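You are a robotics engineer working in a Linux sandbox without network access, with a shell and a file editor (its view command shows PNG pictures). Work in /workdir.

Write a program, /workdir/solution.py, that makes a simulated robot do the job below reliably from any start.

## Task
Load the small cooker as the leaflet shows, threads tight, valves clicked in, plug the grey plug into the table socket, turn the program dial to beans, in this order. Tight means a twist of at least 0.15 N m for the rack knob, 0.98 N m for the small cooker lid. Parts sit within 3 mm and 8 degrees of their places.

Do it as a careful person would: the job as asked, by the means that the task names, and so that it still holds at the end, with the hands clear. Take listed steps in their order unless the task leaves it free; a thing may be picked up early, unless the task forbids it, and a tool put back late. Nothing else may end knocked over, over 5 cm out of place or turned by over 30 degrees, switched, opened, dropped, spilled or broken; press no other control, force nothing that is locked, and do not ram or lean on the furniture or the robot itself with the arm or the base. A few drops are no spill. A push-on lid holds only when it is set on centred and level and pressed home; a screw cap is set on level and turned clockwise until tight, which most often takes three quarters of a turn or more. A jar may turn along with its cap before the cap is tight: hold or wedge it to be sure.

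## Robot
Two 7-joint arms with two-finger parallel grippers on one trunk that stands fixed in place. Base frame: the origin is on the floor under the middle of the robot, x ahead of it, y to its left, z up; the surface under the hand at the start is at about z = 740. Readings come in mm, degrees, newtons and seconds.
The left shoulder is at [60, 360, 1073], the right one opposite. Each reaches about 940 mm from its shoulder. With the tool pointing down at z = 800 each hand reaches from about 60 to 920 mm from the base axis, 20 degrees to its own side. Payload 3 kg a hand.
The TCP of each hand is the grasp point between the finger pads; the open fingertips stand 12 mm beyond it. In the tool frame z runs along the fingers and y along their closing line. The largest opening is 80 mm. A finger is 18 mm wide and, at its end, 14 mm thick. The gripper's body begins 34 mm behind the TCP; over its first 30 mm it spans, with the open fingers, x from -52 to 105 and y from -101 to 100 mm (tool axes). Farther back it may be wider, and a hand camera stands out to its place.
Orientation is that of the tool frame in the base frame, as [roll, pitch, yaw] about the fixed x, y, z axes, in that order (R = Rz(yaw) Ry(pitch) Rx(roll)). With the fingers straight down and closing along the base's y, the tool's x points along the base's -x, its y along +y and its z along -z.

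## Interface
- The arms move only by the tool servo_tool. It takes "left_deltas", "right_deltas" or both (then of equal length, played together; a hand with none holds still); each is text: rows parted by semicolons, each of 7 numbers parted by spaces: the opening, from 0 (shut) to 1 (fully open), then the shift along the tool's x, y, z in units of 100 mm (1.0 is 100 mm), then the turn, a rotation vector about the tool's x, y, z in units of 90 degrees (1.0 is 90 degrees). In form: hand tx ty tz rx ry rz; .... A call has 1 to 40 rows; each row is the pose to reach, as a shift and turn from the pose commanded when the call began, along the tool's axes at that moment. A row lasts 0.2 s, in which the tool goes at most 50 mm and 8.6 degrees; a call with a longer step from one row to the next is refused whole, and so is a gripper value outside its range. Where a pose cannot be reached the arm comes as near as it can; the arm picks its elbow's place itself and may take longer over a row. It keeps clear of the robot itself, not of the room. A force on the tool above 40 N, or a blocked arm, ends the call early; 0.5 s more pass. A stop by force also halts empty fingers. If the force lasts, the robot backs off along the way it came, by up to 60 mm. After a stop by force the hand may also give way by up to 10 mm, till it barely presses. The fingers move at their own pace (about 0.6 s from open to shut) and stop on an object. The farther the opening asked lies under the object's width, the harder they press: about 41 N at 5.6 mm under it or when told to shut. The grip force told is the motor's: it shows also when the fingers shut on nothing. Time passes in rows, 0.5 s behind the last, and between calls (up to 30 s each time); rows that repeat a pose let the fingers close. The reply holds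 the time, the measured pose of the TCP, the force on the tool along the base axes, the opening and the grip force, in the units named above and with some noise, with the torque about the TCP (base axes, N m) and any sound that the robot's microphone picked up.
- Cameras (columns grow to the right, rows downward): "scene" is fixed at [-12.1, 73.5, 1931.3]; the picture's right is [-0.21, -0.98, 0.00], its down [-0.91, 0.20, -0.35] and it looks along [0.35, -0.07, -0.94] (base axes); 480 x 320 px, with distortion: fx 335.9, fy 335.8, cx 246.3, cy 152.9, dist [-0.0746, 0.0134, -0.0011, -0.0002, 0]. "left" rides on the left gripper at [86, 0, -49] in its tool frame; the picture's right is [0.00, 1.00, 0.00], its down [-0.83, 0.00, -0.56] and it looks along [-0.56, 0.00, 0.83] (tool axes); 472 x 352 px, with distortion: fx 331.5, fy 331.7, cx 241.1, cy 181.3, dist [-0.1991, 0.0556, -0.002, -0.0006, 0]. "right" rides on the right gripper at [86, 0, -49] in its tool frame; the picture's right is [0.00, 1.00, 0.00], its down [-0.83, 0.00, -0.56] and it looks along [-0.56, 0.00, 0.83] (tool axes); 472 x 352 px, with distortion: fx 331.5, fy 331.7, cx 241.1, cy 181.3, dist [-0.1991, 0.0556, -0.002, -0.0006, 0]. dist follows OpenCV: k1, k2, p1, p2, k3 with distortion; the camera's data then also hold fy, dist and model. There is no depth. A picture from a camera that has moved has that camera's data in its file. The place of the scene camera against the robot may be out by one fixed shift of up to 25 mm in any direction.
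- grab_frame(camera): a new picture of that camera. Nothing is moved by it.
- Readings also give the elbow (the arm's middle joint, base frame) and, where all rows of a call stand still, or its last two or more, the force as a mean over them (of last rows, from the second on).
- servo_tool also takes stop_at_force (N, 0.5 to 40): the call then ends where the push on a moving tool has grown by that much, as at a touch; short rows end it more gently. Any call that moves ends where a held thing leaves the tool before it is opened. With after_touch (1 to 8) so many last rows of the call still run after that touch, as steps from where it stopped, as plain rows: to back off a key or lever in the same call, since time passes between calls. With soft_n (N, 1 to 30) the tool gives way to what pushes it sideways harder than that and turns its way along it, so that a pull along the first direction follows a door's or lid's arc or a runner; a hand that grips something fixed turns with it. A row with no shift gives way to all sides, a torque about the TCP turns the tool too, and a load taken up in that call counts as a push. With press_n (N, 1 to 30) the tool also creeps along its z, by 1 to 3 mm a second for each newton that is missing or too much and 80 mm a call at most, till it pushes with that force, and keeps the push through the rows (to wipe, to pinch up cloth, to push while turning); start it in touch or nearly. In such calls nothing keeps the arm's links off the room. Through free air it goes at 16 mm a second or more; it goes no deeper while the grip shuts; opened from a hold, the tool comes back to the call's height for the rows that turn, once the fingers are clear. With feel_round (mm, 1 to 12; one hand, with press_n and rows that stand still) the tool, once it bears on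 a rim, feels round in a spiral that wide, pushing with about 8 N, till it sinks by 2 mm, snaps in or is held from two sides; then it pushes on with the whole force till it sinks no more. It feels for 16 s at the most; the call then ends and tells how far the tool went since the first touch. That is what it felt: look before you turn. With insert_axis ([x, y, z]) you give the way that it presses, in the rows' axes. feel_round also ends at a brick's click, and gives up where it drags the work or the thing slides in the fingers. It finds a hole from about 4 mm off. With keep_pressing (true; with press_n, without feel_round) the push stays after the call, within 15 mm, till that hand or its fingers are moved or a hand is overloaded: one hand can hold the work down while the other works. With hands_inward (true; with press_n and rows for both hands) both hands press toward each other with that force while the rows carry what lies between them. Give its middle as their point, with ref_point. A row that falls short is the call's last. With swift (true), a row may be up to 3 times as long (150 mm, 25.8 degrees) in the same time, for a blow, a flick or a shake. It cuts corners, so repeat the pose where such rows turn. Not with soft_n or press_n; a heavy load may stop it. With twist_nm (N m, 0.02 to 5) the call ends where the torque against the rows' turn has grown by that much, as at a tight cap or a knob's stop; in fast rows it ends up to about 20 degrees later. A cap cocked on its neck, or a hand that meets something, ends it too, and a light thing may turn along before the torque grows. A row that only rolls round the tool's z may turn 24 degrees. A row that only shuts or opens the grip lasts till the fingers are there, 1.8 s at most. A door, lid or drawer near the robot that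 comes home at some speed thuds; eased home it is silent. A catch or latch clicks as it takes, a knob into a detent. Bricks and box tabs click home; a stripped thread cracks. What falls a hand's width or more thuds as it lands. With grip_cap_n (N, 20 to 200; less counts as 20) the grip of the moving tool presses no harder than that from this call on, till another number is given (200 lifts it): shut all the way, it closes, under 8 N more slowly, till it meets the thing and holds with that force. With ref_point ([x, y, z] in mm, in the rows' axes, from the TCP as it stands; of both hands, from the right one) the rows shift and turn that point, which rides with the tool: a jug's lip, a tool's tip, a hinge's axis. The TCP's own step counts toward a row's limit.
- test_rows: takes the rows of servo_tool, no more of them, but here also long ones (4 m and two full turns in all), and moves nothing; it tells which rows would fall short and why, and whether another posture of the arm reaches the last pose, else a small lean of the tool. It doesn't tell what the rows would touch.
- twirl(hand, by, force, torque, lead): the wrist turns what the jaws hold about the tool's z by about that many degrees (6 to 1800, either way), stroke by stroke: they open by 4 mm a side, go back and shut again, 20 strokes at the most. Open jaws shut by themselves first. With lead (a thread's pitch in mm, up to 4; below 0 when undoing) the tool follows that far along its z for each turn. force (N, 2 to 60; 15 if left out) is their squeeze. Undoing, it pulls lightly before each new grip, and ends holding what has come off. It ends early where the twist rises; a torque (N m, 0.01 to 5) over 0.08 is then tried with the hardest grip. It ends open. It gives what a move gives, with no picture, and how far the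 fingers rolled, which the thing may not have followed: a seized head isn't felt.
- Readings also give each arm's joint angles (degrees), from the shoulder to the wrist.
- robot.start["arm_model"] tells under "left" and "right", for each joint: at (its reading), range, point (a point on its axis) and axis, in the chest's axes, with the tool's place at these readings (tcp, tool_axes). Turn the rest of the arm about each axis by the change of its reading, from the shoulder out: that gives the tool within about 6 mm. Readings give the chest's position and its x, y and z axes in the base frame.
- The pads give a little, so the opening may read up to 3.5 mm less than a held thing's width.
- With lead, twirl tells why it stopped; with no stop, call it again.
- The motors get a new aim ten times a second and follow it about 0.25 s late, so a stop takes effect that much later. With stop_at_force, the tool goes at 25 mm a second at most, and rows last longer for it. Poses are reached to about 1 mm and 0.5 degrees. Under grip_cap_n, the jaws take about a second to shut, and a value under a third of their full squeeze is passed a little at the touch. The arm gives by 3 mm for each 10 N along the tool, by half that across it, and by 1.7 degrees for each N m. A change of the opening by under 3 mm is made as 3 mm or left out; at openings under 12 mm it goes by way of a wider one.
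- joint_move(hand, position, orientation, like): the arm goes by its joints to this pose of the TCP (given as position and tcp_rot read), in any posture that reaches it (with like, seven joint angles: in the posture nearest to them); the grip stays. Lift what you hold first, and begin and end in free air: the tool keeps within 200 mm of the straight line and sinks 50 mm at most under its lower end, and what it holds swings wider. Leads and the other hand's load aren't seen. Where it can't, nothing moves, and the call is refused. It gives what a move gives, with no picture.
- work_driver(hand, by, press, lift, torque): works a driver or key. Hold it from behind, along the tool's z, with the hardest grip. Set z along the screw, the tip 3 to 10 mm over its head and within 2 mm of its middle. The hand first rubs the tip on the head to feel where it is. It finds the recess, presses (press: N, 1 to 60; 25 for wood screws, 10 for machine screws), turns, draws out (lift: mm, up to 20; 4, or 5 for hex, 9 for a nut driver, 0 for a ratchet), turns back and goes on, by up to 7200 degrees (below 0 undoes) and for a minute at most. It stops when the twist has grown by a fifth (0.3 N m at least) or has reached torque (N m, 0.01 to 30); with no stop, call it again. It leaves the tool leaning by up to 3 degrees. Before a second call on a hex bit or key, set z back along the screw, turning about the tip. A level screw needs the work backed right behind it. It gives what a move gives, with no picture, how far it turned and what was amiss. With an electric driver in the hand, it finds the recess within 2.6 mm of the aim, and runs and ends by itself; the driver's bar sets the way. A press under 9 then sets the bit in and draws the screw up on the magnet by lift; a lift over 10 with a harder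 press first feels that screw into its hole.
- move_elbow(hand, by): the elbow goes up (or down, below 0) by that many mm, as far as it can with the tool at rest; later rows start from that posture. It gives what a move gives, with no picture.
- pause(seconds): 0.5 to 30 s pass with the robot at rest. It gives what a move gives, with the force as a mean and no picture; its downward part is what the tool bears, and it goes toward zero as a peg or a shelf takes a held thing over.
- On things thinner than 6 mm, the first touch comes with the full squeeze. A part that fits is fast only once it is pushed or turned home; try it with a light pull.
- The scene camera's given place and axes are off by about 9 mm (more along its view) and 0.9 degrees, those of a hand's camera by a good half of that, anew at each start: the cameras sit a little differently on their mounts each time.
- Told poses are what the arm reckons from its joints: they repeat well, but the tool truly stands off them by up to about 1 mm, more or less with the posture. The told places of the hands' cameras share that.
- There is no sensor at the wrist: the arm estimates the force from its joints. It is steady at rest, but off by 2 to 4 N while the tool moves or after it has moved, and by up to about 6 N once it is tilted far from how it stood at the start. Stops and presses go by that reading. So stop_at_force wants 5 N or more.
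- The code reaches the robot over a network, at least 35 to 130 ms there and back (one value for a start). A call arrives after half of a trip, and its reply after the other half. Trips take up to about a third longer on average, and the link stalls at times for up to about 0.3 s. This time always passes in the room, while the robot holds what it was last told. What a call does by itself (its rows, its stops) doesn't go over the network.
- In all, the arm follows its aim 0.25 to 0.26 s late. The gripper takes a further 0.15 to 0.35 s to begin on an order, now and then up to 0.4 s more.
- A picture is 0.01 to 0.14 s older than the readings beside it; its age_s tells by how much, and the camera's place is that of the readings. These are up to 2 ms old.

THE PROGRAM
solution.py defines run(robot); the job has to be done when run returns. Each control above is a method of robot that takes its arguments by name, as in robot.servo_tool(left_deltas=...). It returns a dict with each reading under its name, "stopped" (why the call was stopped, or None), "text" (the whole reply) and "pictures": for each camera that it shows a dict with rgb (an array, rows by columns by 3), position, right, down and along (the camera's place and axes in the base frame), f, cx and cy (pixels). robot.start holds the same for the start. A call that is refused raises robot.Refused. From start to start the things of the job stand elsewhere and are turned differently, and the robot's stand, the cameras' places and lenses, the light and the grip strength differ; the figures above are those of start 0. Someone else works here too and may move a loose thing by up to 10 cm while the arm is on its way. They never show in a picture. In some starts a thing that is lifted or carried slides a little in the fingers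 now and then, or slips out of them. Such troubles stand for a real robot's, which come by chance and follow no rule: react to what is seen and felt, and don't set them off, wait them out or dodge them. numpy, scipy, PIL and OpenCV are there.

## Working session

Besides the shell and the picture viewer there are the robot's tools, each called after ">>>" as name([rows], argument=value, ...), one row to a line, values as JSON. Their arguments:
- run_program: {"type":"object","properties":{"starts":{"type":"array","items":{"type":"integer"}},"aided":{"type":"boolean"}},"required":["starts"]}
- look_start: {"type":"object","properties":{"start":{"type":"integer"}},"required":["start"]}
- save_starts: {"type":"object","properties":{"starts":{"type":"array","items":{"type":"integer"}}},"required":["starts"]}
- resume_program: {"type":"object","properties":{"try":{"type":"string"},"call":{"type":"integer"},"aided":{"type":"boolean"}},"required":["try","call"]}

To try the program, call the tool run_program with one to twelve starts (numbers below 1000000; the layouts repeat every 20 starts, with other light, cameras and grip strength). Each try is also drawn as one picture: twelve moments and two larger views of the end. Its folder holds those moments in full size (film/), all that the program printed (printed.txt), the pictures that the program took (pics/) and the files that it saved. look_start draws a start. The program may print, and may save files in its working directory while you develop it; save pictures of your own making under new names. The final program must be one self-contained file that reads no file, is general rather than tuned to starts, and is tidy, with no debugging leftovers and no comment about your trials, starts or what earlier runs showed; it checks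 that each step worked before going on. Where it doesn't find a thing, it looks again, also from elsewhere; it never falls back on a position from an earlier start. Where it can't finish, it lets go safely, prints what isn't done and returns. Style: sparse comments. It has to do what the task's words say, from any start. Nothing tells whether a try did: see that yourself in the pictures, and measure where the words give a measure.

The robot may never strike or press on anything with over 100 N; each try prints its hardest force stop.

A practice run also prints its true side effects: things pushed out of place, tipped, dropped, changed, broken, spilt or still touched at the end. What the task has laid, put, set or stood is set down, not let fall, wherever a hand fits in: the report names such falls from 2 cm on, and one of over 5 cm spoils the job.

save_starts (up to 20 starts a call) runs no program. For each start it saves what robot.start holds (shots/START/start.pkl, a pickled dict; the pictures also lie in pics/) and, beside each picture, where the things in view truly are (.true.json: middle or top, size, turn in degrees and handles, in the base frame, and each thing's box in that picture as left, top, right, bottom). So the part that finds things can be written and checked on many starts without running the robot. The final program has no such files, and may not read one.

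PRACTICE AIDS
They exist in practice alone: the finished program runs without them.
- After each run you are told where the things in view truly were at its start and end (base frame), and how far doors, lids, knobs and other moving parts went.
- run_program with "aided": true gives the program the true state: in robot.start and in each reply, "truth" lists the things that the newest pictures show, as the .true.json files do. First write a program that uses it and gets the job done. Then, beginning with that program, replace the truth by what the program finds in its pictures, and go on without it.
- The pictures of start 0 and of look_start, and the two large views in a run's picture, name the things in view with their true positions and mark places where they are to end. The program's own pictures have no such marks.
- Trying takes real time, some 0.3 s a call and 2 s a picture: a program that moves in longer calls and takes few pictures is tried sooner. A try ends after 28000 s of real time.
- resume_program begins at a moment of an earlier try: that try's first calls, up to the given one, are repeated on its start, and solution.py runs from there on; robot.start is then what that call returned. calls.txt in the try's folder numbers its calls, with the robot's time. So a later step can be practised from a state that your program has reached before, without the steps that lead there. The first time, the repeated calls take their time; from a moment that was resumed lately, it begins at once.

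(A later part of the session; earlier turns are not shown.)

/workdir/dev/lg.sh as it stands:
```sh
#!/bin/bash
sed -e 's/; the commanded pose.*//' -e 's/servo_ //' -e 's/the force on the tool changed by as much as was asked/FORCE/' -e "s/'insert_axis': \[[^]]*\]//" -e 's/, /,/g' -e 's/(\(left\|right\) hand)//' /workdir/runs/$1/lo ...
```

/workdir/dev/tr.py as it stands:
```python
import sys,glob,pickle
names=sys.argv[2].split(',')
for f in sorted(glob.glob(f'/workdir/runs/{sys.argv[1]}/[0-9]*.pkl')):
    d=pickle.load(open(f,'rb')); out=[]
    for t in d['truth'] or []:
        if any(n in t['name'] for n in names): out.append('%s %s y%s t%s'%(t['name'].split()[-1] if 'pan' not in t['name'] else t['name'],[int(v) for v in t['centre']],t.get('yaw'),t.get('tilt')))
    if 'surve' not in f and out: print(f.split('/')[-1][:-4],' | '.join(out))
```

```bash
cd /workdir && dev/lg.sh 020_start69 260 | awk '/STEP lid/,0' | head -70
```

```text
STEP lid real 966 cpu 75
PLAN lid left 16.3 [ 336.1 -394.6  824.5] [510.5 323.1 824.5] 20
#255 t612 l  p[446.8,-72.8,1190.3] r[-179.8,-33.8,-0.3] F[-0.8,-0.5,0.1] M[0.2,-0.06,0.01] gap 55.0 q[-25,-30,70,119,5,48,-135] 
#256 t616 joint_ l  p[379.9,-360.6,1189.8] r[-179.9,19.9,125.0] F[0.0,0.0,1.9] M[0.04,0.15,-0.01] gap 55.0 q[68,36,-3,56,-2,69,12] 
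#258 t620 l  p[313.1,-360.9,937.2] r[-179.9,19.9,125.0] F[0.5,0.2,2.8] M[0.13,0.03,0.04] gap 55.0 q[54,40,21,89,-30,37,35] 
   look 259_lid l
   REFIT lid True rate 0.73 share 0.86 moved [ 0.  -0.1  0. ] at [ 345.8 -388.   740. ] err [0.8 1.  0. ] yaw -55.1/-54 tilt 0.0/0
#260 t621 l  p[330.4,-385.7,854.2] r[179.7,20.3,124.4] F[-1.1,-1.3,1.2] M[0.17,-0.17,0.1] gap 55.0 q[57,53,17,78,-32,34,35] 
#261 t624 l {'stop_at_force': 9} p[335.8,-395.3,824.5] r[-179.8,20.1,125.0] F[-0.6,-0.5,2.1] M[0.21,-0.01,0.05] gap 55.0 q[58,58,17,73,-32,33,34] 
#262 t626 l {'grip_cap_n': 200} p[335.7,-395.2,824.6] r[-179.8,20.1,125.3] F[-0.7,0.2,2.2] M[0.03,0.02,0.22] gap 17.8 q[58,58,16,73,-32,34,35] 
#263 t628 l  p[336.0,-395.3,884.2] r[-179.7,19.9,125.1] F[-1.1,-0.3,-6.9] M[-0.1,-0.05,0.24] gap 17.6 q[57,52,19,75,-30,38,33] 
#265 t634 l  p[510.0,323.2,861.9] r[179.9,20.1,125.9] F[-0.8,-1.8,-5.1] M[0.28,0.03,0.07] gap 17.6 q[23,7,-16,149,59,19,-102] 
#266 t636 l  p[510.4,322.9,859.8] r[179.9,20.1,125.9] F[-0.8,-0.9,-5.0] M[0.17,0.16,-0.01] gap 17.6 q[23,7,-16,149,60,19,-103] 
#267 t638 l {'stop_at_force': 7} p[510.5,323.1,825.1] r[179.9,19.7,126.3] F[-0.8,-1.0,-2.8] M[0.02,0.1,0.11] gap 17.6 q[21,14,-13,146,70,18,-112] stopped in row 11 : FORCE
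#268 t640 l  p[510.7,322.7,826.0] r[179.9,19.7,126.4] F[-0.9,-0.6,-4.5] M[0.06,0.14,0.07] gap 17.6 q[21,14,-13,146,70,18,-111] 
#269 t641 l  p[510.3,322.8,826.4] r[179.9,19.7,126.4] F[-1.2,-1.8,1.8] M[0.28,-0.06,0.01] gap 31.6 q[21,13,-13,146,70,18,-111] 
#270 t643 l  p[486.5,356.0,939.7] r[-180.0,19.6,126.4] F[-0.9,-0.4,1.9] M[0.02,0.06,-0.01] gap 31.6 q[16,-12,-18,156,29,26,-81] 
   look 271_lid l
   REFIT lid True rate 0.69 share 0.85 moved [1.7 0.3 0. ] at [521.5 330.5 739.9] err [ 0.5  0.5 -0.1] yaw -55.1/-53 tilt 0.1/0
PLAN lid left 5.6 [511.9 323.6 824.4] [ 481.4  -80.  1010.5] 0
#273 t645 l  p[511.8,322.8,944.6] r[179.9,0.0,124.9] F[-1.4,0.5,1.7] M[0.03,-0.02,0.23] gap 54.8 q[9,-5,-5,145,-1,40,-50] 
   look 274_lid l
   REFIT lid True rate 0.73 share 0.87 moved [ 0.1 -0.2  0. ] at [521.6 330.3 739.9] err [ 0.6  0.3 -0.1] yaw -54.5/-53 tilt 0.1/0
#275 t647 l  p[512.2,323.7,856.0] r[-179.9,-0.1,125.3] F[-2.2,1.0,0.9] M[-0.08,-0.27,0.14] gap 54.8 q[9,8,-4,146,1,26,-51] 
#276 t650 l {'stop_at_force': 9} p[512.1,323.7,824.8] r[-179.9,-0.1,125.3] F[-0.7,-0.1,2.6] M[0.2,0.02,0.09] gap 54.8 q[9,13,-4,146,2,21,-52] 
#277 t652 l {'grip_cap_n': 200} p[511.9,323.6,824.7] r[-179.9,-0.1,125.7] F[-0.5,0.7,2.1] M[0.13,-0.1,0.23] gap 17.6 q[9,13,-4,146,2,21,-51] 
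#278 t654 l  p[511.8,323.5,884.3] r[-179.9,-0.1,125.3] F[-0.7,0.0,-7.1] M[0.06,0.04,0.0] gap 17.6 q[9,4,-4,146,0,30,-50] 
#280 t658 l  p[481.9,-80.4,1058.1] r[179.8,0.2,126.2] F[-0.2,-0.5,-5.7] M[0.16,-0.1,0.17] gap 17.6 q[28,12,20,106,-5,63,-4] 
#281 t659 l  p[482.0,-78.6,1032.1] r[179.9,-0.3,126.2] F[1.5,1.8,-7.6] M[0.19,-0.15,0.04] gap 17.6 q[28,13,20,108,-5,60,-4] 
#282 t660 l  p[481.9,-79.6,1032.6] r[179.8,0.1,126.4] F[1.0,4.0,-7.9] M[0.11,-0.39,0.16] gap 17.6 q[28,13,20,108,-5,59,-4] 
#283 t662 l {'stop_at_force': 14} p[479.9,-80.5,1017.1] r[-179.9,0.2,126.2] F[-0.9,0.8,-4.2] M[0.08,0.01,0.14] gap 17.6 q[28,14,20,110,-5,57,-4] stopped in row 6 : FORCE
#284 t679 l {'press_n': 10,'feel_round': 5} p[479.0,-79.9,1017.2] r[179.7,3.1,124.3] F[2.9,1.3,-0.2] M[-0.2,-0.08,0.06] gap 17.6 q[27,12,20,112,-5,53,-6] the left tool went since the first touch: [-0.8,0.7,-0.1]
#285 t681 l {'stop_at_force': 14} p[478.9,-79.8,1017.2] r[179.6,3.2,124.2] F[2.7,-0.1,-3.8] M[0.0,0.19,-0.06] gap 17.6 q[27,12,20,113,-5,53,-6] stopped in row 7 : FORCE
#286 t698 l {'press_n': 10,'feel_round': 5} p[479.0,-79.8,1017.2] r[-179.3,1.0,120.6] F[-5.5,10.7,2.3] M[-0.01,-0.04,0.06] gap 17.6 q[27,14,21,110,-5,56,-10] the left tool went since the first touch: [0.0,0.0,0.0]
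#287 t700 l {'stop_at_force': 14} p[479.0,-79.6,1017.2] r[-179.2,0.9,120.6] F[-3.7,4.3,-2.4] M[-0.07,-0.13,0.04] gap 17.6 q[27,14,21,110,-4,56,-10] stopped in row 7 : FORCE
#288 t716 l {'press_n': 10,'feel_round': 5} p[479.3,-80.0,1017.1] r[-178.5,-0.3,122.0] F[-6.9,9.3,1.9] M[-0.05,0.12,0.09] gap 17.6 q[27,14,21,109,-4,58,-9] the left tool went since the first touch: [0.3,-0.4,0.0]
#289 t718 l  p[479.4,-80.1,1017.3] r[-178.2,-1.0,122.0] F[-1.4,3.2,-28.9] M[0.04,0.15,0.14] gap 17.6 q[27,15,21,108,-4,59,-9] 
FAILURE the lid does not go in
#290 t719 l  p[479.4,-80.1,1017.3] r[-178.2,-1.0,122.0] F[-1.5,3.2,-28.7] M[0.05,0.16,0.13] gap 17.6 q[27,15,21,108,-4,59,-9] 
#292 t720 l  p[480.5,-82.5,1076.9] r[-178.5,0.0,121.9] F[-0.8,0.4,-1.1] M[0.07,0.07,0.04] gap 0.0 q[26,12,21,104,-3,66,-10] stopped in row 2 : the held thing left the tool
FAILURE the lid slipped in the hand
#293 t721 l  p[480.5,-82.5,1076.8] r[-178.5,0.0,121.9] F[-1.5,0.9,-0.8] M[0.06,-0.24,0.02] gap 0.0 q[26,12,21,104,-3,66,-10] 
#294 t723 l  p[480.5,-82.5,1076.8] r[-178.5,0.0,121.9] F[-1.5,0.9,-0.8] M[0.06,-0.24,0.03] gap 59.6 q[26,12,21,104,-3,66,-10] 
#295 t724 l  p[480.1,-82.7,1136.8] r[-178.5,0.0,121.9] F[-1.4,-0.4,-0.7] M[0.08,0.03,0.11] gap 59.6 q[26,10,22,97,-2,74,-10] 
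#297 t728 l  p[400.2,600.4,1150.9] r[180.0,-0.1,-144.8] F[-2.6,-0.4,1.1] M[0.02,-0.35,0.05] gap 59.6 q[-15,-27,-17,133,-8,73,7] 
#299 t733 r  p[525.7,-199.4,1131.9] r[179.9,-4.0,-86.9] F[-0.1,-0.9,-0.3] M[0.1,0.1,-0.13] gap 80.0 q[15,-11,5,122,-3,71,-72] 
   look 300_lid r
#302 t738 r  p[434.7,4.4,1138.4] r[-180.0,-13.8,143.2] F[-0.6,-0.8,0.5] M[0.13,0.03,-0.1] gap 80.0 q[18,-5,21,114,16,75,71] 
   look 303_lid r
   REFIT cooker True rate 0.35 share 0.86 moved [ 0.1 -0.3  0. ] at [491.1 -73.4 740. ] err [1.1 0.6 0. ] yaw -0.1/0 tilt 0.0/0
SEARCH lid [ 489.8  -77.1 1037.1]
#305 t740 r  p[480.0,-71.1,1074.2] r[179.9,-24.2,150.0] F[0.8,-0.1,-0.5] M[0.16,0.24,-0.05] gap 80.0 q[13,1,14,116,21,77,50] 
   look 306_lid r
#308 t749 r  p[561.9,46.1,1039.1] r[179.8,1.0,60.0] F[0.0,-1.1,-0.4] M[0.1,0.01,-0.07] gap 80.0 q[6,23,38,97,-16,66,-191] 
   look 309_lid r
   LOCATE lid 0.11 at [ 555.1 -529.3  740. ] err [  65.1 -455.3 -186. ] yaw 15.3/-58 tilt 0.0/0
#311 t756 r  p[479.5,-97.3,1186.0] r[179.9,-29.2,-139.9] F[0.8,0.1,-0.7] M[-0.03,0.07,-0.13] gap 80.0 q[10,9,26,89,-6,112,-4] 
   look 312_lid r
#314 t759 r  p[480.7,-144.6,1195.3] r[179.6,-3.8,170.0] F[-0.6,-0.2,-1.0] M[0.07,0.15,-0.12] gap 80.0 q[2,-15,21,115,8,82,31] 
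   look 315_lid r
#317 t762 r  p[484.4,-445.6,1200.6] r[-179.9,-1.3,-169.9] F[-0.5,0.7,-0.7] M[0.07,0.13,-0.09] gap 80.0 q[-8,-22,-3,123,-2,81,-20] 
   look 318_lid r
#320 t764 r  p[484.2,-458.8,1181.5] r[-179.8,-34.0,179.6] F[1.8,0.1,-1.3] M[0.15,0.17,-0.04] gap 80.0 q[-9,0,-1,100,-6,113,-10] 
   look 321_lid r
   LOCATE lid 0.00 
#323 t769 r  p[400.3,-600.8,1149.8] r[179.8,0.1,145.1] F[0.3,0.3,0.1] M[-0.03,0.18,-0.1] gap 80.0 q[-22,-26,-12,133,-5,73,4] 
#325 t773 l  p[478.6,96.6,1184.8] r[179.8,-28.8,140.1] F[-1.0,1.6,0.4] M[-0.12,-0.05,0.0] gap 79.6 q[18,8,17,89,-5,112,-5] 
   look 326_lid l
#328 t776 l  p[481.4,144.8,1194.6] r[-179.9,-4.0,-170.3] F[-1.1,-0.4,-0.8] M[0.29,-0.03,0.1] gap 79.6 q[12,-14,13,115,6,82,33] 
   look 329_lid l
```

```bash
cd /workdir && for s in 57 59 60 66 67 68 69 70 71 72; do echo == $s; grep -E "GAUGE|FAILURE|    cooker|DIAL" runs/020_start$s/log.txt | cut -c1-170; done
```

```text
== 57
    cooker at [541.6  25.1 740. ] err [ 1.6 -0.9  0. ] yaw -0.1/0 tilt 0.0/0
   GAUGE True pot [ 1.7 -1. ] true [ 2. -1.]
   GAUGE True pot [ 1.3 -0.7] true [2. 0.]
   GAUGE True pot [ 0.4 -0.2] true [0. 0.]
   GAUGE True pot [-0.5  0.5] true [0. 0.] rack [1.8 0.3] true [2. 0.]
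   GAUGE True bean pan [2.1 0.6] true [2. 1.] pot [0.7 0.4] true [0. 0.]
   GAUGE True pot [ 0.8 -0.5] true [0. 0.] rice pan [ 3.4 -0.2] true [3. 0.]
   GAUGE True knob [ 2.4 -0.2] true [3. 0.] pot [-0.   0.5] true [0. 0.]
   GAUGE True knob [ 2.8 -0.2] true [3. 0.] pot [0.2 0.4] true [0. 0.]
   GAUGE True knob [1.5 0.1] true [2. 0.] pot [1.1 0.6] true [2. 1.]
   DIAL -120.1 rate 0.70 0.0
   DIAL -45.2 rate 0.72 75.0
   DIAL 45.3 rate 0.75 164.8
   DIAL 90.7 rate 0.77 210.0
== 59
    cooker at [588.2  26.2 740. ] err [-1.8  0.2  0. ] yaw 0.0/0 tilt 0.0/0
   GAUGE True pot [1.9 0.1] true [3. 1.]
   GAUGE True pot [-1.   0.2] true [-1.  1.]
   GAUGE True pot [-0.7  0.1] true [0. 1.] rack [-1.7 -0.8] true [-1.  0.]
   GAUGE True bean pan [-1.8 -2.1] true [-2. -2.] pot [-1.  -0.3] true [0. 0.]
   GAUGE True pot [-1.  -0.1] true [-1.  0.] rice pan [-2.7 -2. ] true [-2. -2.]
   GAUGE True knob [-3.1 -0.8] true [-3.  0.] pot [-1.8  0.3] true [-2.  1.]
   GAUGE True knob [-2.8 -0.7] true [-3.  0.] pot [-1.5  0.3] true [-2.  1.]
   GAUGE True pot [-1.8  0.2] true [-2.  1.]
   GAUGE True pot [-1.6  0.3] true [-1.  1.]
   GAUGE True pot [-1.2  0.1] true [-1.  1.]
   GAUGE True knob [-2.4  2.2] true [-2.  3.] pot [0.7 0.9] true [1. 1.]
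   GAUGE True knob [ 0.3 -1.8] true [ 1. -2.] pot [0.6 0.9] true [1. 1.]
   GAUGE True knob [-1.  -0.5] true [-1.  0.] pot [-0.4  1. ] true [0. 1.]
FAILURE joint_move was refused: it found no way there; nothing moved
   DIAL -119.6 rate 0.72 0.0
   DIAL -45.4 rate 0.71 74.8
   DIAL 45.5 rate 0.75 165.2
   DIAL 90.8 rate 0.83 210.0
== 60
    cooker at [488.9  27.6 740. ] err [-1.1  1.6  0. ] yaw -0.1/0 tilt 0.0/0
   GAUGE True pot [ 1.7 -0.6] true [2. 0.]
   GAUGE True pot [-0.3  0.2] true [0. 0.]
   GAUGE True pot [-0.4 -0.2] true [0. 0.] rack [-1.1  1.7] true [-1.  2.]
   GAUGE True bean pan [-0.8  1.3] true [-1.  2.] pot [-0.4 -1. ] true [ 0. -1.]
   GAUGE True pot [-0.3 -1. ] true [ 0. -1.] rice pan [-0.8  0.8] true [-1.  1.]
   GAUGE True knob [-1.9  0.1] true [-2.  0.] pot [ 2.1 -0.1] true [3. 0.]
   GAUGE True knob [-2.1  0.2] true [-2.  0.] pot [ 2.1 -0.1] true [3. 0.]
   GAUGE True pot [-1.5  0. ] true [-1.  0.]
   GAUGE True pot [-1.5  0. ] true [-1.  0.]
   GAUGE True pot [-1.5  0. ] true [-1.  0.]
   GAUGE True pot [ 1.  -0.2] true [1. 0.]
FAILURE the left hand did not get there (stopped in row 2 (left hand): the arm was blocked (hand on something outside); the commanded pose is now the measured one)
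   DIAL -119.9 rate 0.74 0.0
   DIAL -44.7 rate 0.72 75.0
   DIAL 45.0 rate 0.66 164.7
   DIAL 90.7 rate 0.77 210.0
== 66
    cooker at [539.8 -23.4 740. ] err [-0.2  0.6  0. ] yaw 0.1/0 tilt 0.0/0
   GAUGE True pot [2.  0.8] true [2. 1.]
   GAUGE True pot [ 0.5 -0.1] true [0. 0.]
   GAUGE True pot [ 0.2 -0.1] true [0. 0.] rack [0.8 0.4] true [0. 1.]
   GAUGE True bean pan [1.3 0.4] true [1. 1.] pot [ 0.5 -0.1] true [0. 0.]
   GAUGE True pot [ 0.6 -0.1] true [0. 0.] rice pan [2.1 0.6] true [2. 1.]
   GAUGE True knob [ 0.7 -0.7] true [ 0. -1.] pot [ 0.6 -0.4] true [0. 0.]
   GAUGE True knob [ 0.7 -0.9] true [ 0. -1.] pot [ 0.6 -0.3] true [0. 0.]
   DIAL -118.9 rate 0.72 0.0
   DIAL -49.2 rate 0.72 70.2
   DIAL 46.8 rate 0.67 165.5
   DIAL 92.0 rate 0.76 210.0
== 67
    cooker at [590.6 -23.7 740. ] err [0.6 0.3 0. ] yaw 0.0/0 tilt 0.0/0
FAILURE the pot does not go in
   GAUGE True pot [0.8 1.7] true [0. 2.]
   GAUGE True pot [-0.2  0.5] true [0. 1.]
   GAUGE True pot [0.1 0.9] true [0. 1.] rack [0.5 0.7] true [0. 0.]
FAILURE the bean pan slipped in the hand
   GAUGE True bean pan [1.9 1.8] true [1. 1.] pot [0.5 0.8] true [0. 0.]
   GAUGE True pot [0.4 0.4] true [0. 0.] rice pan [1.3 1.5] true [1. 2.]
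   GAUGE True knob [-0.1 -1.3] true [-1. -1.] pot [-0.1 -1. ] true [-1. -1.]
   GAUGE True knob [-0.2 -1.3] true [-1. -1.] pot [-0.1 -1.1] true [-1. -1.]
FAILURE the steam valve slipped in the hand
FAILURE the steam valve does not go in
FAILURE the steam valve does not go in
FAILURE the steam valve does not go in
FAILURE the steam valve does not go in
== 68
    cooker at [490.3 -23.9 740. ] err [0.3 0.1 0. ] yaw 0.1/0 tilt 0.0/0
   GAUGE True pot [2.2 0.3] true [3. 1.]
   GAUGE True pot [-0.2 -0. ] true [0. 0.]
   GAUGE True pot [-0.4  0. ] true [0. 0.] rack [0.8 0.5] true [1. 1.]
FAILURE the bean pan slipped in the hand
   GAUGE True bean pan [0.7 0.2] true [1. 1.] pot [-0.6 -0.9] true [-1. -1.]
   GAUGE True pot [-0.5 -1. ] true [-1. -1.] rice pan [ 1.8 -0.7] true [2. 0.]
   GAUGE True knob [-1.   3.1] true [-1.  4.] pot [-0.6  0. ] true [-1.  0.]
   GAUGE True knob [-0.9  3.2] true [-1.  4.] pot [-0.6  0. ] true [-1.  0.]
   GAUGE True knob [ 0.5 -0. ] true [0. 0.] pot [-0.5  0. ] true [-1.  0.]
   DIAL -120.5 rate 0.76 0.0
   DIAL -44.9 rate 0.74 75.0
   DIAL 45.5 rate 0.71 165.0
   DIAL 91.2 rate 0.77 210.0
== 69
    cooker at [490.9 -73.1 740. ] err [0.9 0.9 0. ] yaw 0.1/0 tilt 0.0/0
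   GAUGE True pot [1.1 1.2] true [1. 2.]
   GAUGE True pot [1.  1.3] true [1. 2.]
   GAUGE True pot [0.7 0.9] true [1. 1.]
   GAUGE True pot [0.8 1. ] true [1. 1.] rack [1.7 0.1] true [1. 0.]
   GAUGE True bean pan [ 4.3 -1.3] true [ 6. -2.] pot [ 1.2 -0. ] true [1. 0.]
   GAUGE True pot [1.2 0.1] true [1. 0.] rice pan [ 4.9 -1. ] true [ 5. -1.]
   GAUGE True knob [ 4.1 -1. ] true [ 4. -1.] pot [1.2 0.2] true [1. 1.]
   GAUGE True knob [ 3.6 -0.9] true [ 4. -1.] pot [1.2 0.3] true [1. 1.]
   GAUGE True knob [ 2.  -4.5] true [ 2. -4.] pot [ 1.2 -0.5] true [1. 0.]
   GAUGE True knob [-0.3  3.3] true [0. 3.] pot [ 1.2 -0.5] true [1. 0.]
   GAUGE True knob [2.  2.3] true [2. 2.] pot [ 1.3 -0.4] true [1. 0.]
   GAUGE True knob [1.3 1.1] true [2. 1.] pot [1.7 0.7] true [2. 1.]
FAILURE the lid does not go in
FAILURE the lid slipped in the hand
FAILURE the lid was not found
FAILURE the lid was not found
FAILURE the lid was not found
== 70
    cooker at [589.1 -73.  740. ] err [-0.9  1.   0. ] yaw 0.0/0 tilt 0.0/0
   GAUGE True pot [0.7 1.6] true [1. 2.]
   GAUGE True pot [-0.2 -0.8] true [0. 0.]
   GAUGE True pot [-0.3 -0.8] true [0. 0.] rack [-0.9  0.1] true [0. 1.]
   GAUGE True bean pan [-1.5 -0.5] true [-1.  0.] pot [-0.4 -1. ] true [ 0. -1.]
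   GAUGE True pot [-0.3 -1. ] true [ 0. -1.] rice pan [-2. -0.] true [-2.  0.]
   GAUGE True knob [-1.7 -0.6] true [-1.  0.] pot [-0.5 -1.1] true [ 0. -1.]
   GAUGE True knob [-1.5 -0.6] true [-1.  0.] pot [-0.5 -1.2] true [ 0. -1.]
FAILURE the float valve was not found
   DIAL -120.1 rate 0.73 0.0
   DIAL -44.9 rate 0.68 75.0
   DIAL 45.1 rate 0.69 164.9
   DIAL 90.6 rate 0.77 210.0
== 71
    cooker at [541.2 -22.8 740. ] err [1.2 1.2 0. ] yaw -0.1/0 tilt 0.0/0
FAILURE the pot does not go in
   GAUGE True pot [1.1 2. ] true [2. 3.]
   GAUGE True pot [1.1 2. ] true [1. 2.]
   GAUGE True pot [0.2 0.7] true [1. 1.]
   GAUGE True pot [0.3 0.9] true [1. 1.] rack [1.8 0.2] true [2. 1.]
   GAUGE True bean pan [2.7 0.1] true [3. 0.] pot [0.7 1. ] true [1. 1.]
   GAUGE True pot [0.6 0.7] true [1. 1.] rice pan [ 3.3 -0.1] true [3. 0.]
   GAUGE True knob [1.3 0.2] true [2. 1.] pot [0.9 1. ] true [1. 1.]
   GAUGE True knob [1.4 0. ] true [2. 1.] pot [0.9 1. ] true [1. 1.]
   DIAL -120.3 rate 0.76 0.0
   DIAL -45.3 rate 0.70 75.1
   DIAL 45.2 rate 0.67 164.3
   DIAL 91.2 rate 0.77 210.0
== 72
    cooker at [639.4  26.2 740. ] err [-0.6  0.2  0. ] yaw -0.2/0 tilt 0.0/0
FAILURE the pot does not go in
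   GAUGE True pot [1.2 2.1] true [1. 3.]
   GAUGE True pot [0.1 0.8] true [0. 1.]
   GAUGE True pot [0.  0.8] true [0. 1.] rack [-1.   0.8] true [0. 1.]
   GAUGE True bean pan [-1.  1.] true [-1.  1.] pot [0.9 0.6] true [1. 1.]
   GAUGE True pot [0.9 0.5] true [1. 1.] rice pan [-0.9  1. ] true [-1.  1.]
   GAUGE True knob [ 0.3 -0.1] true [0. 1.] pot [1.1 0.1] true [1. 1.]
   GAUGE True knob [0.5 0. ] true [0. 1.] pot [1.2 0.1] true [1. 1.]
FAILURE the drip cup does not go in
FAILURE the spoon slipped in the hand
   DIAL -120.5 rate 0.69 0.0
   DIAL -45.6 rate 0.73 74.9
   DIAL 44.1 rate 0.70 162.7
   DIAL 90.8 rate 0.84 210.0
```

```bash
cd /workdir && ls runs/020_start67 | grep -v pkl; dev/lg.sh 020_start67 250 | awk '/STEP pot/,/STEP rack/' | head -60
```

```text
calls.txt
film
film.png
log.txt
pics
printed.txt
solution.py
STEP pot real 345 cpu 72
PLAN pot left 8.3 [720.7 340.8 867. ] [614.3  65.2 939. ] 0
#52 t102 l  p[719.2,342.3,987.7] r[179.8,0.1,166.7] F[-0.3,-0.8,2.1] M[0.1,-0.14,0.17] gap 40.0 q[-7,24,10,99,-5,58,-9] 
#53 t103 l  p[721.1,340.7,987.2] r[179.9,-0.1,165.7] F[-0.5,-0.1,0.6] M[0.07,-0.1,0.11] gap 40.0 q[-7,24,10,98,-5,58,-10] 
   look 054_pot l
   REFIT pot True rate 0.84 share 0.51 moved [1.2 0.1 0. ] at [699.9 251.6 740. ] err [1.9 0.6 0. ] yaw 0.9/-94 tilt 0.0/0
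#55 t104 l  p[721.7,340.7,898.4] r[179.9,0.0,166.3] F[0.6,-0.1,0.9] M[0.19,0.0,0.08] gap 40.0 q[-6,31,9,101,-6,48,-8] 
#56 t108 l {'stop_at_force': 9} p[722.3,341.0,867.1] r[179.9,0.0,166.3] F[0.5,-1.3,-0.3] M[0.21,-0.13,0.13] gap 40.0 q[-6,34,8,101,-7,45,-8] 
#57 t109 l {'grip_cap_n': 200} p[722.0,340.7,868.1] r[-179.8,0.4,166.5] F[0.4,-3.3,2.1] M[0.46,-0.22,0.15] gap 3.0 q[-6,34,9,101,-6,44,-8] 
#58 t111 l  p[722.2,341.5,926.9] r[179.6,-0.4,166.3] F[-0.4,-0.4,-9.8] M[1.13,0.07,-0.09] gap 8.9 q[-6,29,9,100,-6,52,-8] 
#60 t115 l  p[613.3,66.6,1095.0] r[-179.3,1.1,164.8] F[-0.1,0.0,-4.2] M[0.46,-0.27,0.04] gap 3.0 q[10,13,20,100,-4,67,15] 
#61 t116 l  p[615.1,65.2,1090.4] r[-179.8,0.1,165.3] F[0.0,-0.6,-4.8] M[0.55,-0.36,0.07] gap 3.0 q[10,14,20,98,-5,68,16] 
#62 t117 l  p[614.3,64.9,1066.3] r[180.0,0.5,164.9] F[0.4,0.6,-3.7] M[0.41,-0.23,0.06] gap 3.0 q[10,14,20,101,-6,65,16] 
#63 t119 l {'stop_at_force': 10} p[614.4,64.9,1049.1] r[-179.8,0.4,165.0] F[1.4,-1.6,-4.6] M[0.38,-0.07,0.09] gap 3.0 q[10,15,19,103,-6,62,17] stopped in row 6 : FORCE
#64 t126 l {'press_n': 10,'feel_round': 6} p[622.8,64.9,1033.7] r[-176.8,-3.5,169.6] F[1.5,0.5,-1.5] M[0.26,-0.09,0.1] gap 3.0 q[10,19,19,99,-2,65,19] the left tool went since the first touch: [8.0,0.2,-15.1] | stopped in row 5 : it sank and bears ag
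#65 t127 l  p[622.8,64.9,1066.6] r[-177.1,-3.4,169.4] F[-0.8,0.2,-5.4] M[0.43,-0.29,0.04] gap 3.0 q[10,18,19,96,-2,69,18] 
FAILURE the pot does not go in
#66 t128 l  p[622.8,64.9,1066.4] r[-177.0,-3.3,169.4] F[-0.8,0.1,-5.5] M[0.45,-0.28,0.04] gap 3.0 q[10,18,19,96,-2,69,18] 
#68 t132 l  p[721.9,341.0,927.0] r[-179.5,0.4,166.6] F[0.6,1.0,-3.6] M[0.37,-0.21,0.0] gap 3.0 q[-5,29,8,101,-4,51,-9] 
#69 t136 l {'stop_at_force': 7} p[721.8,340.3,885.6] r[-179.8,0.2,166.8] F[0.4,-0.2,-3.6] M[0.51,-0.13,-0.08] gap 3.0 q[-5,32,7,101,-5,47,-8] stopped in row 16 : FORCE
#70 t137 l  p[722.0,340.5,887.0] r[179.9,0.5,166.3] F[0.1,0.0,-4.1] M[0.55,-0.19,0.02] gap 3.0 q[-5,32,7,102,-5,46,-9] 
#71 t138 l  p[721.7,340.0,887.2] r[-180.0,0.5,166.3] F[0.7,0.3,-1.5] M[-0.02,-0.07,-0.11] gap 16.6 q[-5,32,7,102,-5,46,-9] 
#72 t140 l  p[720.8,340.2,1007.3] r[-180.0,0.5,166.3] F[-0.2,0.3,2.5] M[0.04,-0.16,0.08] gap 16.6 q[-5,23,8,97,-3,60,-10] 
   look 073_pot l
   REFIT pot False rate -0.00 share 0.58 moved [0. 0. 0.] at [700.3 250.8 740.3] err [-24.7 -46.2   0.3] yaw -13.5/-97 tilt 0.2/0
   LOCATE pot 0.28 at [737.6 293.4 740. ] err [12.6 -3.6  0. ] yaw -5.1/-97 tilt 0.0/0
#75 t144 l  p[399.6,599.0,1151.7] r[179.6,-0.1,-144.9] F[-0.1,-1.5,0.4] M[0.32,-0.11,0.04] gap 16.6 q[-24,-26,-9,133,-5,73,4] 
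#76 t145 l  p[400.4,600.2,1149.6] r[-179.9,-0.2,-145.0] F[0.1,-1.9,0.4] M[0.33,-0.13,0.06] gap 16.6 q[-24,-26,-10,133,-4,73,4] 
#78 t150 r  p[625.4,-149.6,1132.0] r[179.9,-4.0,-87.0] F[0.1,-0.4,0.7] M[0.15,-0.03,-0.14] gap 79.9 q[12,9,10,98,-6,75,-69] 
   look 079_pot r
#81 t155 r  p[399.1,-600.7,1149.5] r[179.8,0.1,144.9] F[-0.8,-0.3,0.5] M[0.11,-0.14,-0.13] gap 79.9 q[-22,-26,-12,133,-5,73,4] 
#83 t158 l  p[505.2,76.3,1129.9] r[179.8,-3.9,143.1] F[0.9,-1.1,0.4] M[0.16,0.01,-0.04] gap 79.9 q[9,-4,23,113,1,74,-5] 
   look 084_pot l
   REFIT cooker True rate 0.65 share 1.00 moved [0.2 0.  0. ] at [590.8 -23.7 740. ] err [0.8 0.3 0. ] yaw 0.0/0 tilt 0.0/0
SEARCH pot [700.2 251.2 838. ]
#86 t161 l  p[557.4,251.4,1040.5] r[180.0,1.1,-179.8] F[-0.4,-0.6,0.9] M[0.05,-0.05,0.1] gap 79.9 q[-1,-5,13,130,1,54,12] 
   look 087_pot l
#89 t165 l  p[694.5,259.5,1073.9] r[-179.8,-23.8,120.0] F[0.3,1.9,-0.6] M[-0.04,-0.05,0.21] gap 79.9 q[2,29,16,77,-24,94,-40] 
   look 090_pot l
   LOCATE pot 0.91 at [726.1 296.7 740. ] err [ 1.1 -0.3  0. ] yaw -2.9/-97 tilt 0.0/0
PLAN pot left 8.3 [754.3 384.2 867. ] [614.6  65.2 939. ] 0
#92 t169 l  p[755.0,384.7,986.8] r[179.8,0.0,162.0] F[0.7,-1.0,1.0] M[0.06,-0.12,0.08] gap 40.0 q[-10,31,10,88,-6,62,-16] 
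   look 093_pot l
   REFIT pot True rate 0.90 share 0.49 moved [0.7 0.1 0. ] at [726.7 296.7 740. ] err [ 1.7 -0.3  0. ] yaw -3.1/-97 tilt 0.0/0
#94 t170 l  p[754.7,384.4,899.4] r[179.8,0.0,162.0] F[0.4,-0.3,1.3] M[0.14,-0.02,-0.1] gap 40.0 q[-10,37,9,92,-7,52,-16] 
#95 t173 l {'stop_at_force': 9} p[755.0,384.4,867.6] r[-179.8,0.2,162.0] F[0.3,-1.5,1.0] M[0.26,0.0,0.0] gap 40.0 q[-10,40,9,92,-7,49,-16] 
#96 t175 l {'grip_cap_n': 200} p[755.0,384.4,867.5] r[-179.9,0.2,162.1] F[1.2,-1.3,1.3] M[0.23,-0.04,0.08] gap 3.0 q[-10,40,9,92,-7,49,-16] 
#97 t178 l  p[745.3,383.7,928.6] r[179.9,0.2,162.2] F[0.3,-0.4,-4.9] M[0.44,-0.26,-0.01] gap 3.0 q[-10,33,10,94,-6,54,-16] 
#99 t181 l  p[615.1,66.0,1093.3] r[-179.8,0.0,164.8] F[-1.2,-1.2,-2.0] M[0.68,-0.32,0.17] gap 3.0 q[9,14,20,98,-5,69,16] 
#100 t182 l  p[615.1,65.8,1090.3] r[-179.9,-0.1,165.3] F[1.2,-0.8,-2.1] M[0.53,-0.16,0.12] gap 3.0 q[10,14,20,98,-5,69,16] 
#101 t183 l  p[614.7,65.4,1065.2] r[-179.9,0.4,164.9] F[-1.6,-0.9,-5.0] M[0.55,-0.44,0.1] gap 3.0 q[10,15,20,101,-6,65,16] 
#102 t190 l {'stop_at_force': 10} p[615.3,64.6,938.4] r[-179.9,0.5,165.2] F[0.3,-3.1,-3.5] M[0.61,-0.16,0.34] gap 3.0 q[9,24,20,109,-10,49,20] stopped in row 32 : FORCE
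#103 t191 l  p[615.1,64.8,938.9] r[-179.9,0.6,165.4] F[1.6,-5.4,-6.7] M[0.54,-0.29,0.37] gap 3.0 q[9,23,20,109,-10,49,20] 
#104 t193 l  p[615.3,64.8,939.7] r[-179.9,0.6,165.6] F[-0.1,-2.0,-0.2] M[0.35,-0.23,0.0] gap 32.9 q[9,23,20,109,-10,49,20] 
#105 t195 l  p[613.4,65.0,1060.4] r[-179.8,0.6,165.1] F[-1.7,-0.9,1.0] M[0.32,-0.24,0.02] gap 32.9 q[8,15,22,102,-6,64,17] 
#107 t199 l  p[629.6,-1.7,1126.0] r[179.8,-34.1,-149.9] F[-1.8,1.1,2.7] M[0.13,-0.37,0.17] gap 79.5 q[12,41,20,54,16,104,62] 
   look 108_pot l
   REFIT pot True rate 0.93 share 1.00 moved [0.2 1.4 0. ] at [591.  -22.3 800. ] err [ 1.  -0.3  0. ] yaw 1.4/-95 tilt 0.0/0
   GAUGE True pot [0.8 1.7] true [0. 2.]
#110 t203 l  p[631.1,63.2,980.7] r[-180.0,0.1,154.6] F[0.0,-0.8,0.4] M[0.28,-0.2,0.18] gap 30.3 q[9,23,21,103,-10,56,8] 
```

```bash
cd /workdir && dev/lg.sh 020_start67 250 | awk '/STEP steam/,0' | head -42; python dev/tr.py 020_start67 "steam valve" | tail -20
```

```text
STEP steam valve real 1023 cpu 86
PLAN steam valve right 4.2 [317.9  35.6 758. ] [646.9 -59.4 995.6] 0
#266 t655 l  p[398.9,600.6,1148.6] r[-179.9,0.0,-145.0] F[0.0,-1.0,2.2] M[0.17,0.06,0.27] gap 79.5 q[-46,-26,9,133,4,72,-4] 
#267 t656 l  p[400.4,599.9,1149.6] r[-179.9,0.0,-145.0] F[0.6,-0.7,1.6] M[0.08,0.21,0.2] gap 79.5 q[-46,-26,9,133,4,73,-4] 
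#269 t664 r  p[318.1,35.0,827.8] r[179.9,-0.1,-34.6] F[-0.6,-1.5,0.4] M[0.07,0.02,0.13] gap 48.1 q[72,15,-14,142,9,23,-95] 
   look 270_steam r
   REFIT steam valve True rate 0.65 share 1.00 moved [ 0.2 -0.2  0. ] at [318.1  35.4 740. ] err [1.1 0.4 0. ] yaw -20.2/22 tilt 0.0/0
#271 t665 r  p[317.7,35.5,789.4] r[180.0,0.3,-35.1] F[0.1,-1.0,0.9] M[0.15,0.03,-0.05] gap 48.1 q[69,22,-10,141,13,18,-98] 
#272 t668 r {'stop_at_force': 9} p[318.1,35.4,758.3] r[179.7,-0.1,-34.6] F[-0.5,-0.9,1.1] M[0.14,0.01,0.08] gap 48.1 q[67,27,-8,140,14,15,-99] 
#273 t670 r {'grip_cap_n': 200} p[318.1,35.1,758.3] r[-179.9,-0.4,-34.7] F[-0.5,-1.2,0.9] M[0.19,0.04,0.04] gap 26.3 q[68,27,-8,140,14,14,-98] 
#274 t672 r  p[318.8,34.9,818.2] r[179.8,-0.1,-34.6] F[-0.2,-1.5,-0.7] M[0.16,-0.04,0.0] gap 26.3 q[72,17,-14,142,11,22,-96] 
#276 t673 r  p[318.6,34.7,1016.5] r[179.9,-0.1,-34.7] F[-0.1,-1.8,-0.6] M[0.15,0.01,0.02] gap 0.0 q[72,-9,-15,137,-3,52,-86] heard: thud | stopped in row 5 : the held thing left the tool
FAILURE the steam valve slipped in the hand
#277 t674 r  p[318.6,34.6,1016.6] r[179.8,-0.1,-34.6] F[-0.2,-1.9,-0.3] M[0.16,-0.01,0.0] gap 0.0 q[72,-9,-15,137,-3,52,-86] 
#278 t676 r  p[318.6,34.6,1016.6] r[179.8,-0.1,-34.6] F[-0.1,-1.9,-0.3] M[0.15,0.0,0.01] gap 59.9 q[72,-9,-15,137,-3,52,-86] 
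#279 t678 r  p[318.6,34.1,1077.0] r[179.8,-0.1,-34.7] F[-0.6,-1.2,0.1] M[0.1,-0.11,-0.07] gap 59.9 q[72,-14,-14,132,-4,61,-86] 
#281 t681 r  p[646.6,-100.4,1139.8] r[179.9,-13.9,-36.9] F[-0.6,-1.3,0.0] M[0.19,-0.12,-0.21] gap 79.9 q[55,12,-31,96,-6,66,-116] 
   look 282_steam r
#284 t687 r  p[399.1,-600.3,1148.6] r[179.8,0.2,145.1] F[0.0,-0.2,0.5] M[0.1,-0.09,-0.02] gap 79.9 q[12,-34,-39,133,-21,76,18] 
#285 t688 r  p[400.6,-600.0,1150.1] r[-179.9,0.0,144.8] F[0.6,-0.5,-0.1] M[0.06,-0.09,-0.02] gap 79.9 q[12,-34,-38,132,-21,77,19] 
#287 t692 l  p[504.3,75.7,1129.8] r[180.0,-4.2,143.0] F[0.9,0.5,1.2] M[-0.15,0.03,0.03] gap 79.5 q[-14,-4,46,113,3,75,-7] 
   look 288_steam l
   REFIT cooker True rate 0.64 share 0.53 moved [ 0.3 -0.3  0. ] at [590.9 -23.7 740. ] err [0.9 0.3 0. ] yaw 0.2/0 tilt 0.0/0
SEARCH steam valve [ 318.4   34.7 1010.4]
#290 t695 l  p[309.6,39.8,1074.1] r[-179.9,-23.7,150.3] F[0.2,1.6,0.6] M[-0.09,-0.08,0.12] gap 79.5 q[-7,-17,51,127,18,88,6] 
   look 291_steam l
#293 t700 l  p[441.9,105.7,1039.9] r[180.0,1.0,29.7] F[-1.1,-1.0,-0.6] M[0.15,-0.14,0.06] gap 79.5 q[11,-14,22,138,7,56,-122] 
   look 294_steam l
   LOCATE steam valve 0.44 at [358.7  83.6 740. ] err [ 0.7 -0.4  4. ] yaw -6.2/-136 tilt 0.0/90
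PLAN steam valve right 5.2 [358.7  83.6 758. ] [647.3 -59.5 995.6] 0
#296 t710 l  p[399.2,600.2,1150.3] r[-179.8,-0.1,-144.7] F[-0.4,-0.6,-0.5] M[0.07,-0.27,0.23] gap 79.5 q[-49,-26,12,133,6,73,-5] 
#298 t717 r  p[358.3,84.2,829.4] r[-179.9,0.0,-36.0] F[-0.6,-1.3,-0.2] M[0.2,-0.06,-0.04] gap 47.7 q[79,23,-21,130,17,29,-100] 
#299 t718 r  p[358.2,84.2,828.1] r[-179.9,0.0,-36.5] F[-0.8,-1.3,-0.1] M[0.19,-0.04,-0.03] gap 47.7 q[79,24,-21,130,17,29,-100] 
   look 300_steam r
   REFIT steam valve False rate 0.24 share 1.00 moved [0. 0. 0.] at [358.7  83.6 740. ] err [ 0.7 -0.4  4. ] yaw -6.2/-136 tilt 0.0/90
   LOCATE steam valve 0.30 at [358.4  84.2 740. ] err [0.4 0.2 4. ] yaw 6.9/-136 tilt 0.0/90
SEARCH steam valve [358.7  83.6 752.1]
#302 t725 r  p[402.5,-600.4,1150.4] r[-180.0,-0.1,145.0] F[-0.5,-1.4,0.5] M[0.07,0.01,-0.14] gap 47.7 q[13,-34,-40,132,-22,77,19] 
#303 t726 r  p[400.0,-600.1,1149.4] r[-180.0,-0.1,145.0] F[0.1,-1.3,0.9] M[0.11,0.01,-0.07] gap 47.7 q[13,-35,-40,132,-22,77,19] 
#305 t729 l  p[348.7,78.9,1071.7] r[179.8,-23.9,-150.0] F[-1.2,1.1,2.7] M[0.02,-0.36,0.03] gap 79.5 q[-27,-34,54,136,44,88,37] 
#306 t730 l  p[349.2,77.9,1074.6] r[179.8,-23.8,-150.1] F[-2.2,1.8,1.0] M[-0.17,-0.35,0.12] gap 79.5 q[-27,-34,53,136,44,88,37] 
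   look 307_steam l
282_steam valve [358, 84, 753] y-136.0 t90
288_steam valve [358, 84, 753] y-136.0 t90
291_steam valve [358, 84, 753] y-136.0 t90
294_steam valve [358, 84, 753] y-136.0 t90
300_steam valve [358, 84, 753] y-136.0 t90
307_steam valve [358, 84, 753] y-136.0 t90
310_steam valve [358, 84, 753] y-136.0 t90
338_steam valve [355, 85, 753] y-126.0 t90
341_steam valve [355, 85, 753] y-126.0 t90
346_steam valve [355, 85, 753] y-126.0 t90
353_steam valve [355, 85, 753] y-126.0 t90
375_steam valve [354, 85, 753] y-127.0 t90
379_steam valve [354, 85, 753] y-127.0 t90
384_steam valve [354, 85, 753] y-127.0 t90
391_steam valve [354, 85, 753] y-127.0 t90
414_steam valve [355, 86, 753] y-127.0 t90
418_steam valve [355, 86, 753] y-127.0 t90
424_steam valve [355, 86, 753] y-127.0 t90
430_steam valve [355, 86, 753] y-127.0 t90
452_steam valve [355, 87, 753] y-125.0 t90
```

```bash
cd /workdir && for s in 57 59 60 66 67 68 69 70 71 72; do echo == $s; grep -E "^    (cooker|leaflet|pot) |LOCATE leaflet" runs/020_start$s/log.txt | cut -c1-120;  dev/lg.sh 020_start$s 150 | awk '/STEP pot/,/STEP rack/' | grep -A1 "grip_cap" | grep -v grip_cap | head -3; done; grep -i leaflet truth_all.txt | head -5
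```

```text
== 57
   LOCATE leaflet 0.65 
    cooker at [541.6  25.1 740. ] err [ 1.6 -0.9  0. ] yaw -0.1/0 tilt 0.0/0
    leaflet at [880.9 581.8 740. ] yaw -0
    pot at [627.5 301.3 740. ] err [ 2.5 -0.7  0. ] yaw -4.5/-102 tilt 0.0/0
#57 t106 l  p[720.0,293.8,926.4] r[179.8,0.1,85.5] F[-3.0,-1.8,-5.3] M[0.25,-0.72,-0.22] gap 2.8 q[4,29,2,100,-1,51,-88] 
== 59
   LOCATE leaflet 0.63 
    cooker at [588.2  26.2 740. ] err [-1.8  0.2  0. ] yaw 0.0/0 tilt 0.0/0
    leaflet at [880.8  27.8 740. ] yaw -0
    pot at [629.8 288.2 740. ] err [-2.2  0.2  0. ] yaw 0.7/-93 tilt 0.0/0
#57 t107 l  p[718.0,313.2,927.4] r[179.9,-0.1,105.3] F[-0.8,0.2,-5.7] M[0.0,-0.57,-0.01] gap 4.1 q[0,28,5,101,-3,51,-69] 
== 60
   LOCATE leaflet 0.62 
    cooker at [488.9  27.6 740. ] err [-1.1  1.6  0. ] yaw -0.1/0 tilt 0.0/0
    leaflet at [838.8 567.  740. ] yaw 0
    pot at [575.4 298.3 740. ] err [-1.6  2.3  0. ] yaw -1.1/-80 tilt 0.0/0
#57 t105 l  p[667.8,296.5,927.0] r[179.6,0.2,88.9] F[-0.8,0.2,-3.5] M[0.12,-0.47,0.34] gap 2.8 q[7,20,-1,113,1,46,-86] 
== 66
   LOCATE leaflet 0.62 
    cooker at [539.8 -23.4 740. ] err [-0.2  0.6  0. ] yaw 0.1/0 tilt 0.0/0
    leaflet at [831.8 -23.8 740. ] yaw -0
    pot at [602.2 246.2 740. ] err [-0.8  0.2  0. ] yaw -0.7/-90 tilt 0.0/0
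#57 t105 l  p[691.0,269.0,927.0] r[179.4,0.1,104.4] F[-0.8,1.2,-4.3] M[0.06,-0.44,-0.02] gap 3.4 q[-2,25,11,107,-6,48,-63] 
== 67
   LOCATE leaflet 0.58 
    cooker at [590.6 -23.7 740. ] err [0.6 0.3 0. ] yaw 0.0/0 tilt 0.0/0
    leaflet at [915.8 561.8 740. ] yaw 0
    pot at [698.7 251.5 740. ] err [0.7 0.5 0. ] yaw 1.2/-94 tilt 0.0/0
#58 t111 l  p[722.2,341.5,926.9] r[179.6,-0.4,166.3] F[-0.4,-0.4,-9.8] M[1.13,0.07,-0.09] gap 8.9 q[-6,29,9,100,-6,52,-8] 
--
#97 t178 l  p[745.3,383.7,928.6] r[179.9,0.2,162.2] F[0.3,-0.4,-4.9] M[0.44,-0.26,-0.01] gap 3.0 q[-10,33,10,94,-6,54,-16] 
== 68
   LOCATE leaflet 0.64 
    cooker at [490.3 -23.9 740. ] err [0.3 0.1 0. ] yaw 0.1/0 tilt 0.0/0
    leaflet at [ 849.5 -582.2  740. ] yaw -0
    pot at [562.6 262.3 740. ] err [0.6 0.3 0. ] yaw -1.9/-103 tilt 0.0/0
#58 t108 l  p[652.7,282.8,927.3] r[179.7,0.0,103.1] F[-2.2,-1.3,-9.0] M[0.26,-0.58,0.11] gap 2.8 q[0,19,7,116,-4,45,-67] 
== 69
   LOCATE leaflet 0.59 
    cooker at [490.9 -73.1 740. ] err [0.9 0.9 0. ] yaw 0.1/0 tilt 0.0/0
    leaflet at [782.9 -71.4 740. ] yaw -0
    pot at [577.3 212.2 740. ] err [1.3 1.2 0. ] yaw -5.9/0 tilt 0.0/0
#57 t107 l  p[631.0,286.4,926.7] r[179.7,0.1,143.7] F[0.3,-0.5,-3.7] M[0.55,-0.02,-0.04] gap 4.2 q[-6,16,13,121,-6,43,-25] 
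== 70
   LOCATE leaflet 0.57 
    cooker at [589.1 -73.  740. ] err [-0.9  1.   0. ] yaw 0.0/0 tilt 0.0/0
    leaflet at [881.8 -71.6 740. ] yaw 0
    pot at [699.5 232.6 740. ] err [-1.5  0.6  0. ] yaw 7.2/-89 tilt 0.0/0
#57 t107 l  p[755.9,305.3,927.4] r[179.6,0.0,142.2] F[2.0,-0.3,-4.1] M[0.35,-0.18,-0.1] gap 3.8 q[-6,35,12,90,-9,55,-28] 
== 71
   LOCATE leaflet 0.61 
    cooker at [541.2 -22.8 740. ] err [1.2 1.2 0. ] yaw -0.1/0 tilt 0.0/0
    leaflet at [877.1 545.8 740. ] yaw 0
    pot at [646.6 246.  740. ] err [1.6 1.  0. ] yaw 0.0/-92 tilt 0.0/0
#57 t112 l  p[692.2,325.2,927.1] r[178.7,-1.1,149.8] F[-0.5,2.0,-11.6] M[0.88,0.1,-0.32] gap 7.4 q[-2,24,6,107,-6,49,-23] 
--
#95 t177 l  p[690.6,415.0,929.4] r[179.9,0.0,164.7] F[0.6,-0.3,-5.2] M[0.44,0.0,-0.17] gap 3.8 q[-12,24,7,108,-4,49,-18] 
== 72
   LOCATE leaflet 0.68 
    cooker at [639.4  26.2 740. ] err [-0.6  0.2  0. ] yaw -0.2/0 tilt 0.0/0
    leaflet at [946.5 576.2 740. ] yaw 0
    pot at [738.9 294.2 740. ] err [-1.1  0.2  0. ] yaw 3.4/-96 tilt 0.0/0
#58 t110 l  p[757.7,384.2,926.9] r[178.8,-0.6,169.0] F[1.1,2.8,-8.1] M[0.91,0.45,-0.04] gap 6.1 q[-1,35,-1,90,-1,56,-12] 
--
#100 t180 l  p[758.6,422.5,928.8] r[179.6,0.2,170.2] F[2.0,0.6,-3.2] M[0.34,0.25,0.0] gap 3.5 q[-6,35,2,90,-1,55,-14] 
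    leaflet [778.0, 26.0, 1033.0] [420.0, 193.0, 265.0] -90.0 0  
    leaflet [828.0, -24.0, 1033.0] [420.0, 193.0, 265.0] -90.0 0  
    leaflet [878.0, -74.0, 1033.0] [420.0, 193.0, 265.0] -90.0 0  
    leaflet [778.0, -124.0, 1033.0] [420.0, 193.0, 265.0] -90.0 0  
    leaflet [828.0, -24.0, 1033.0] [420.0, 193.0, 265.0] -90.0 0  
```

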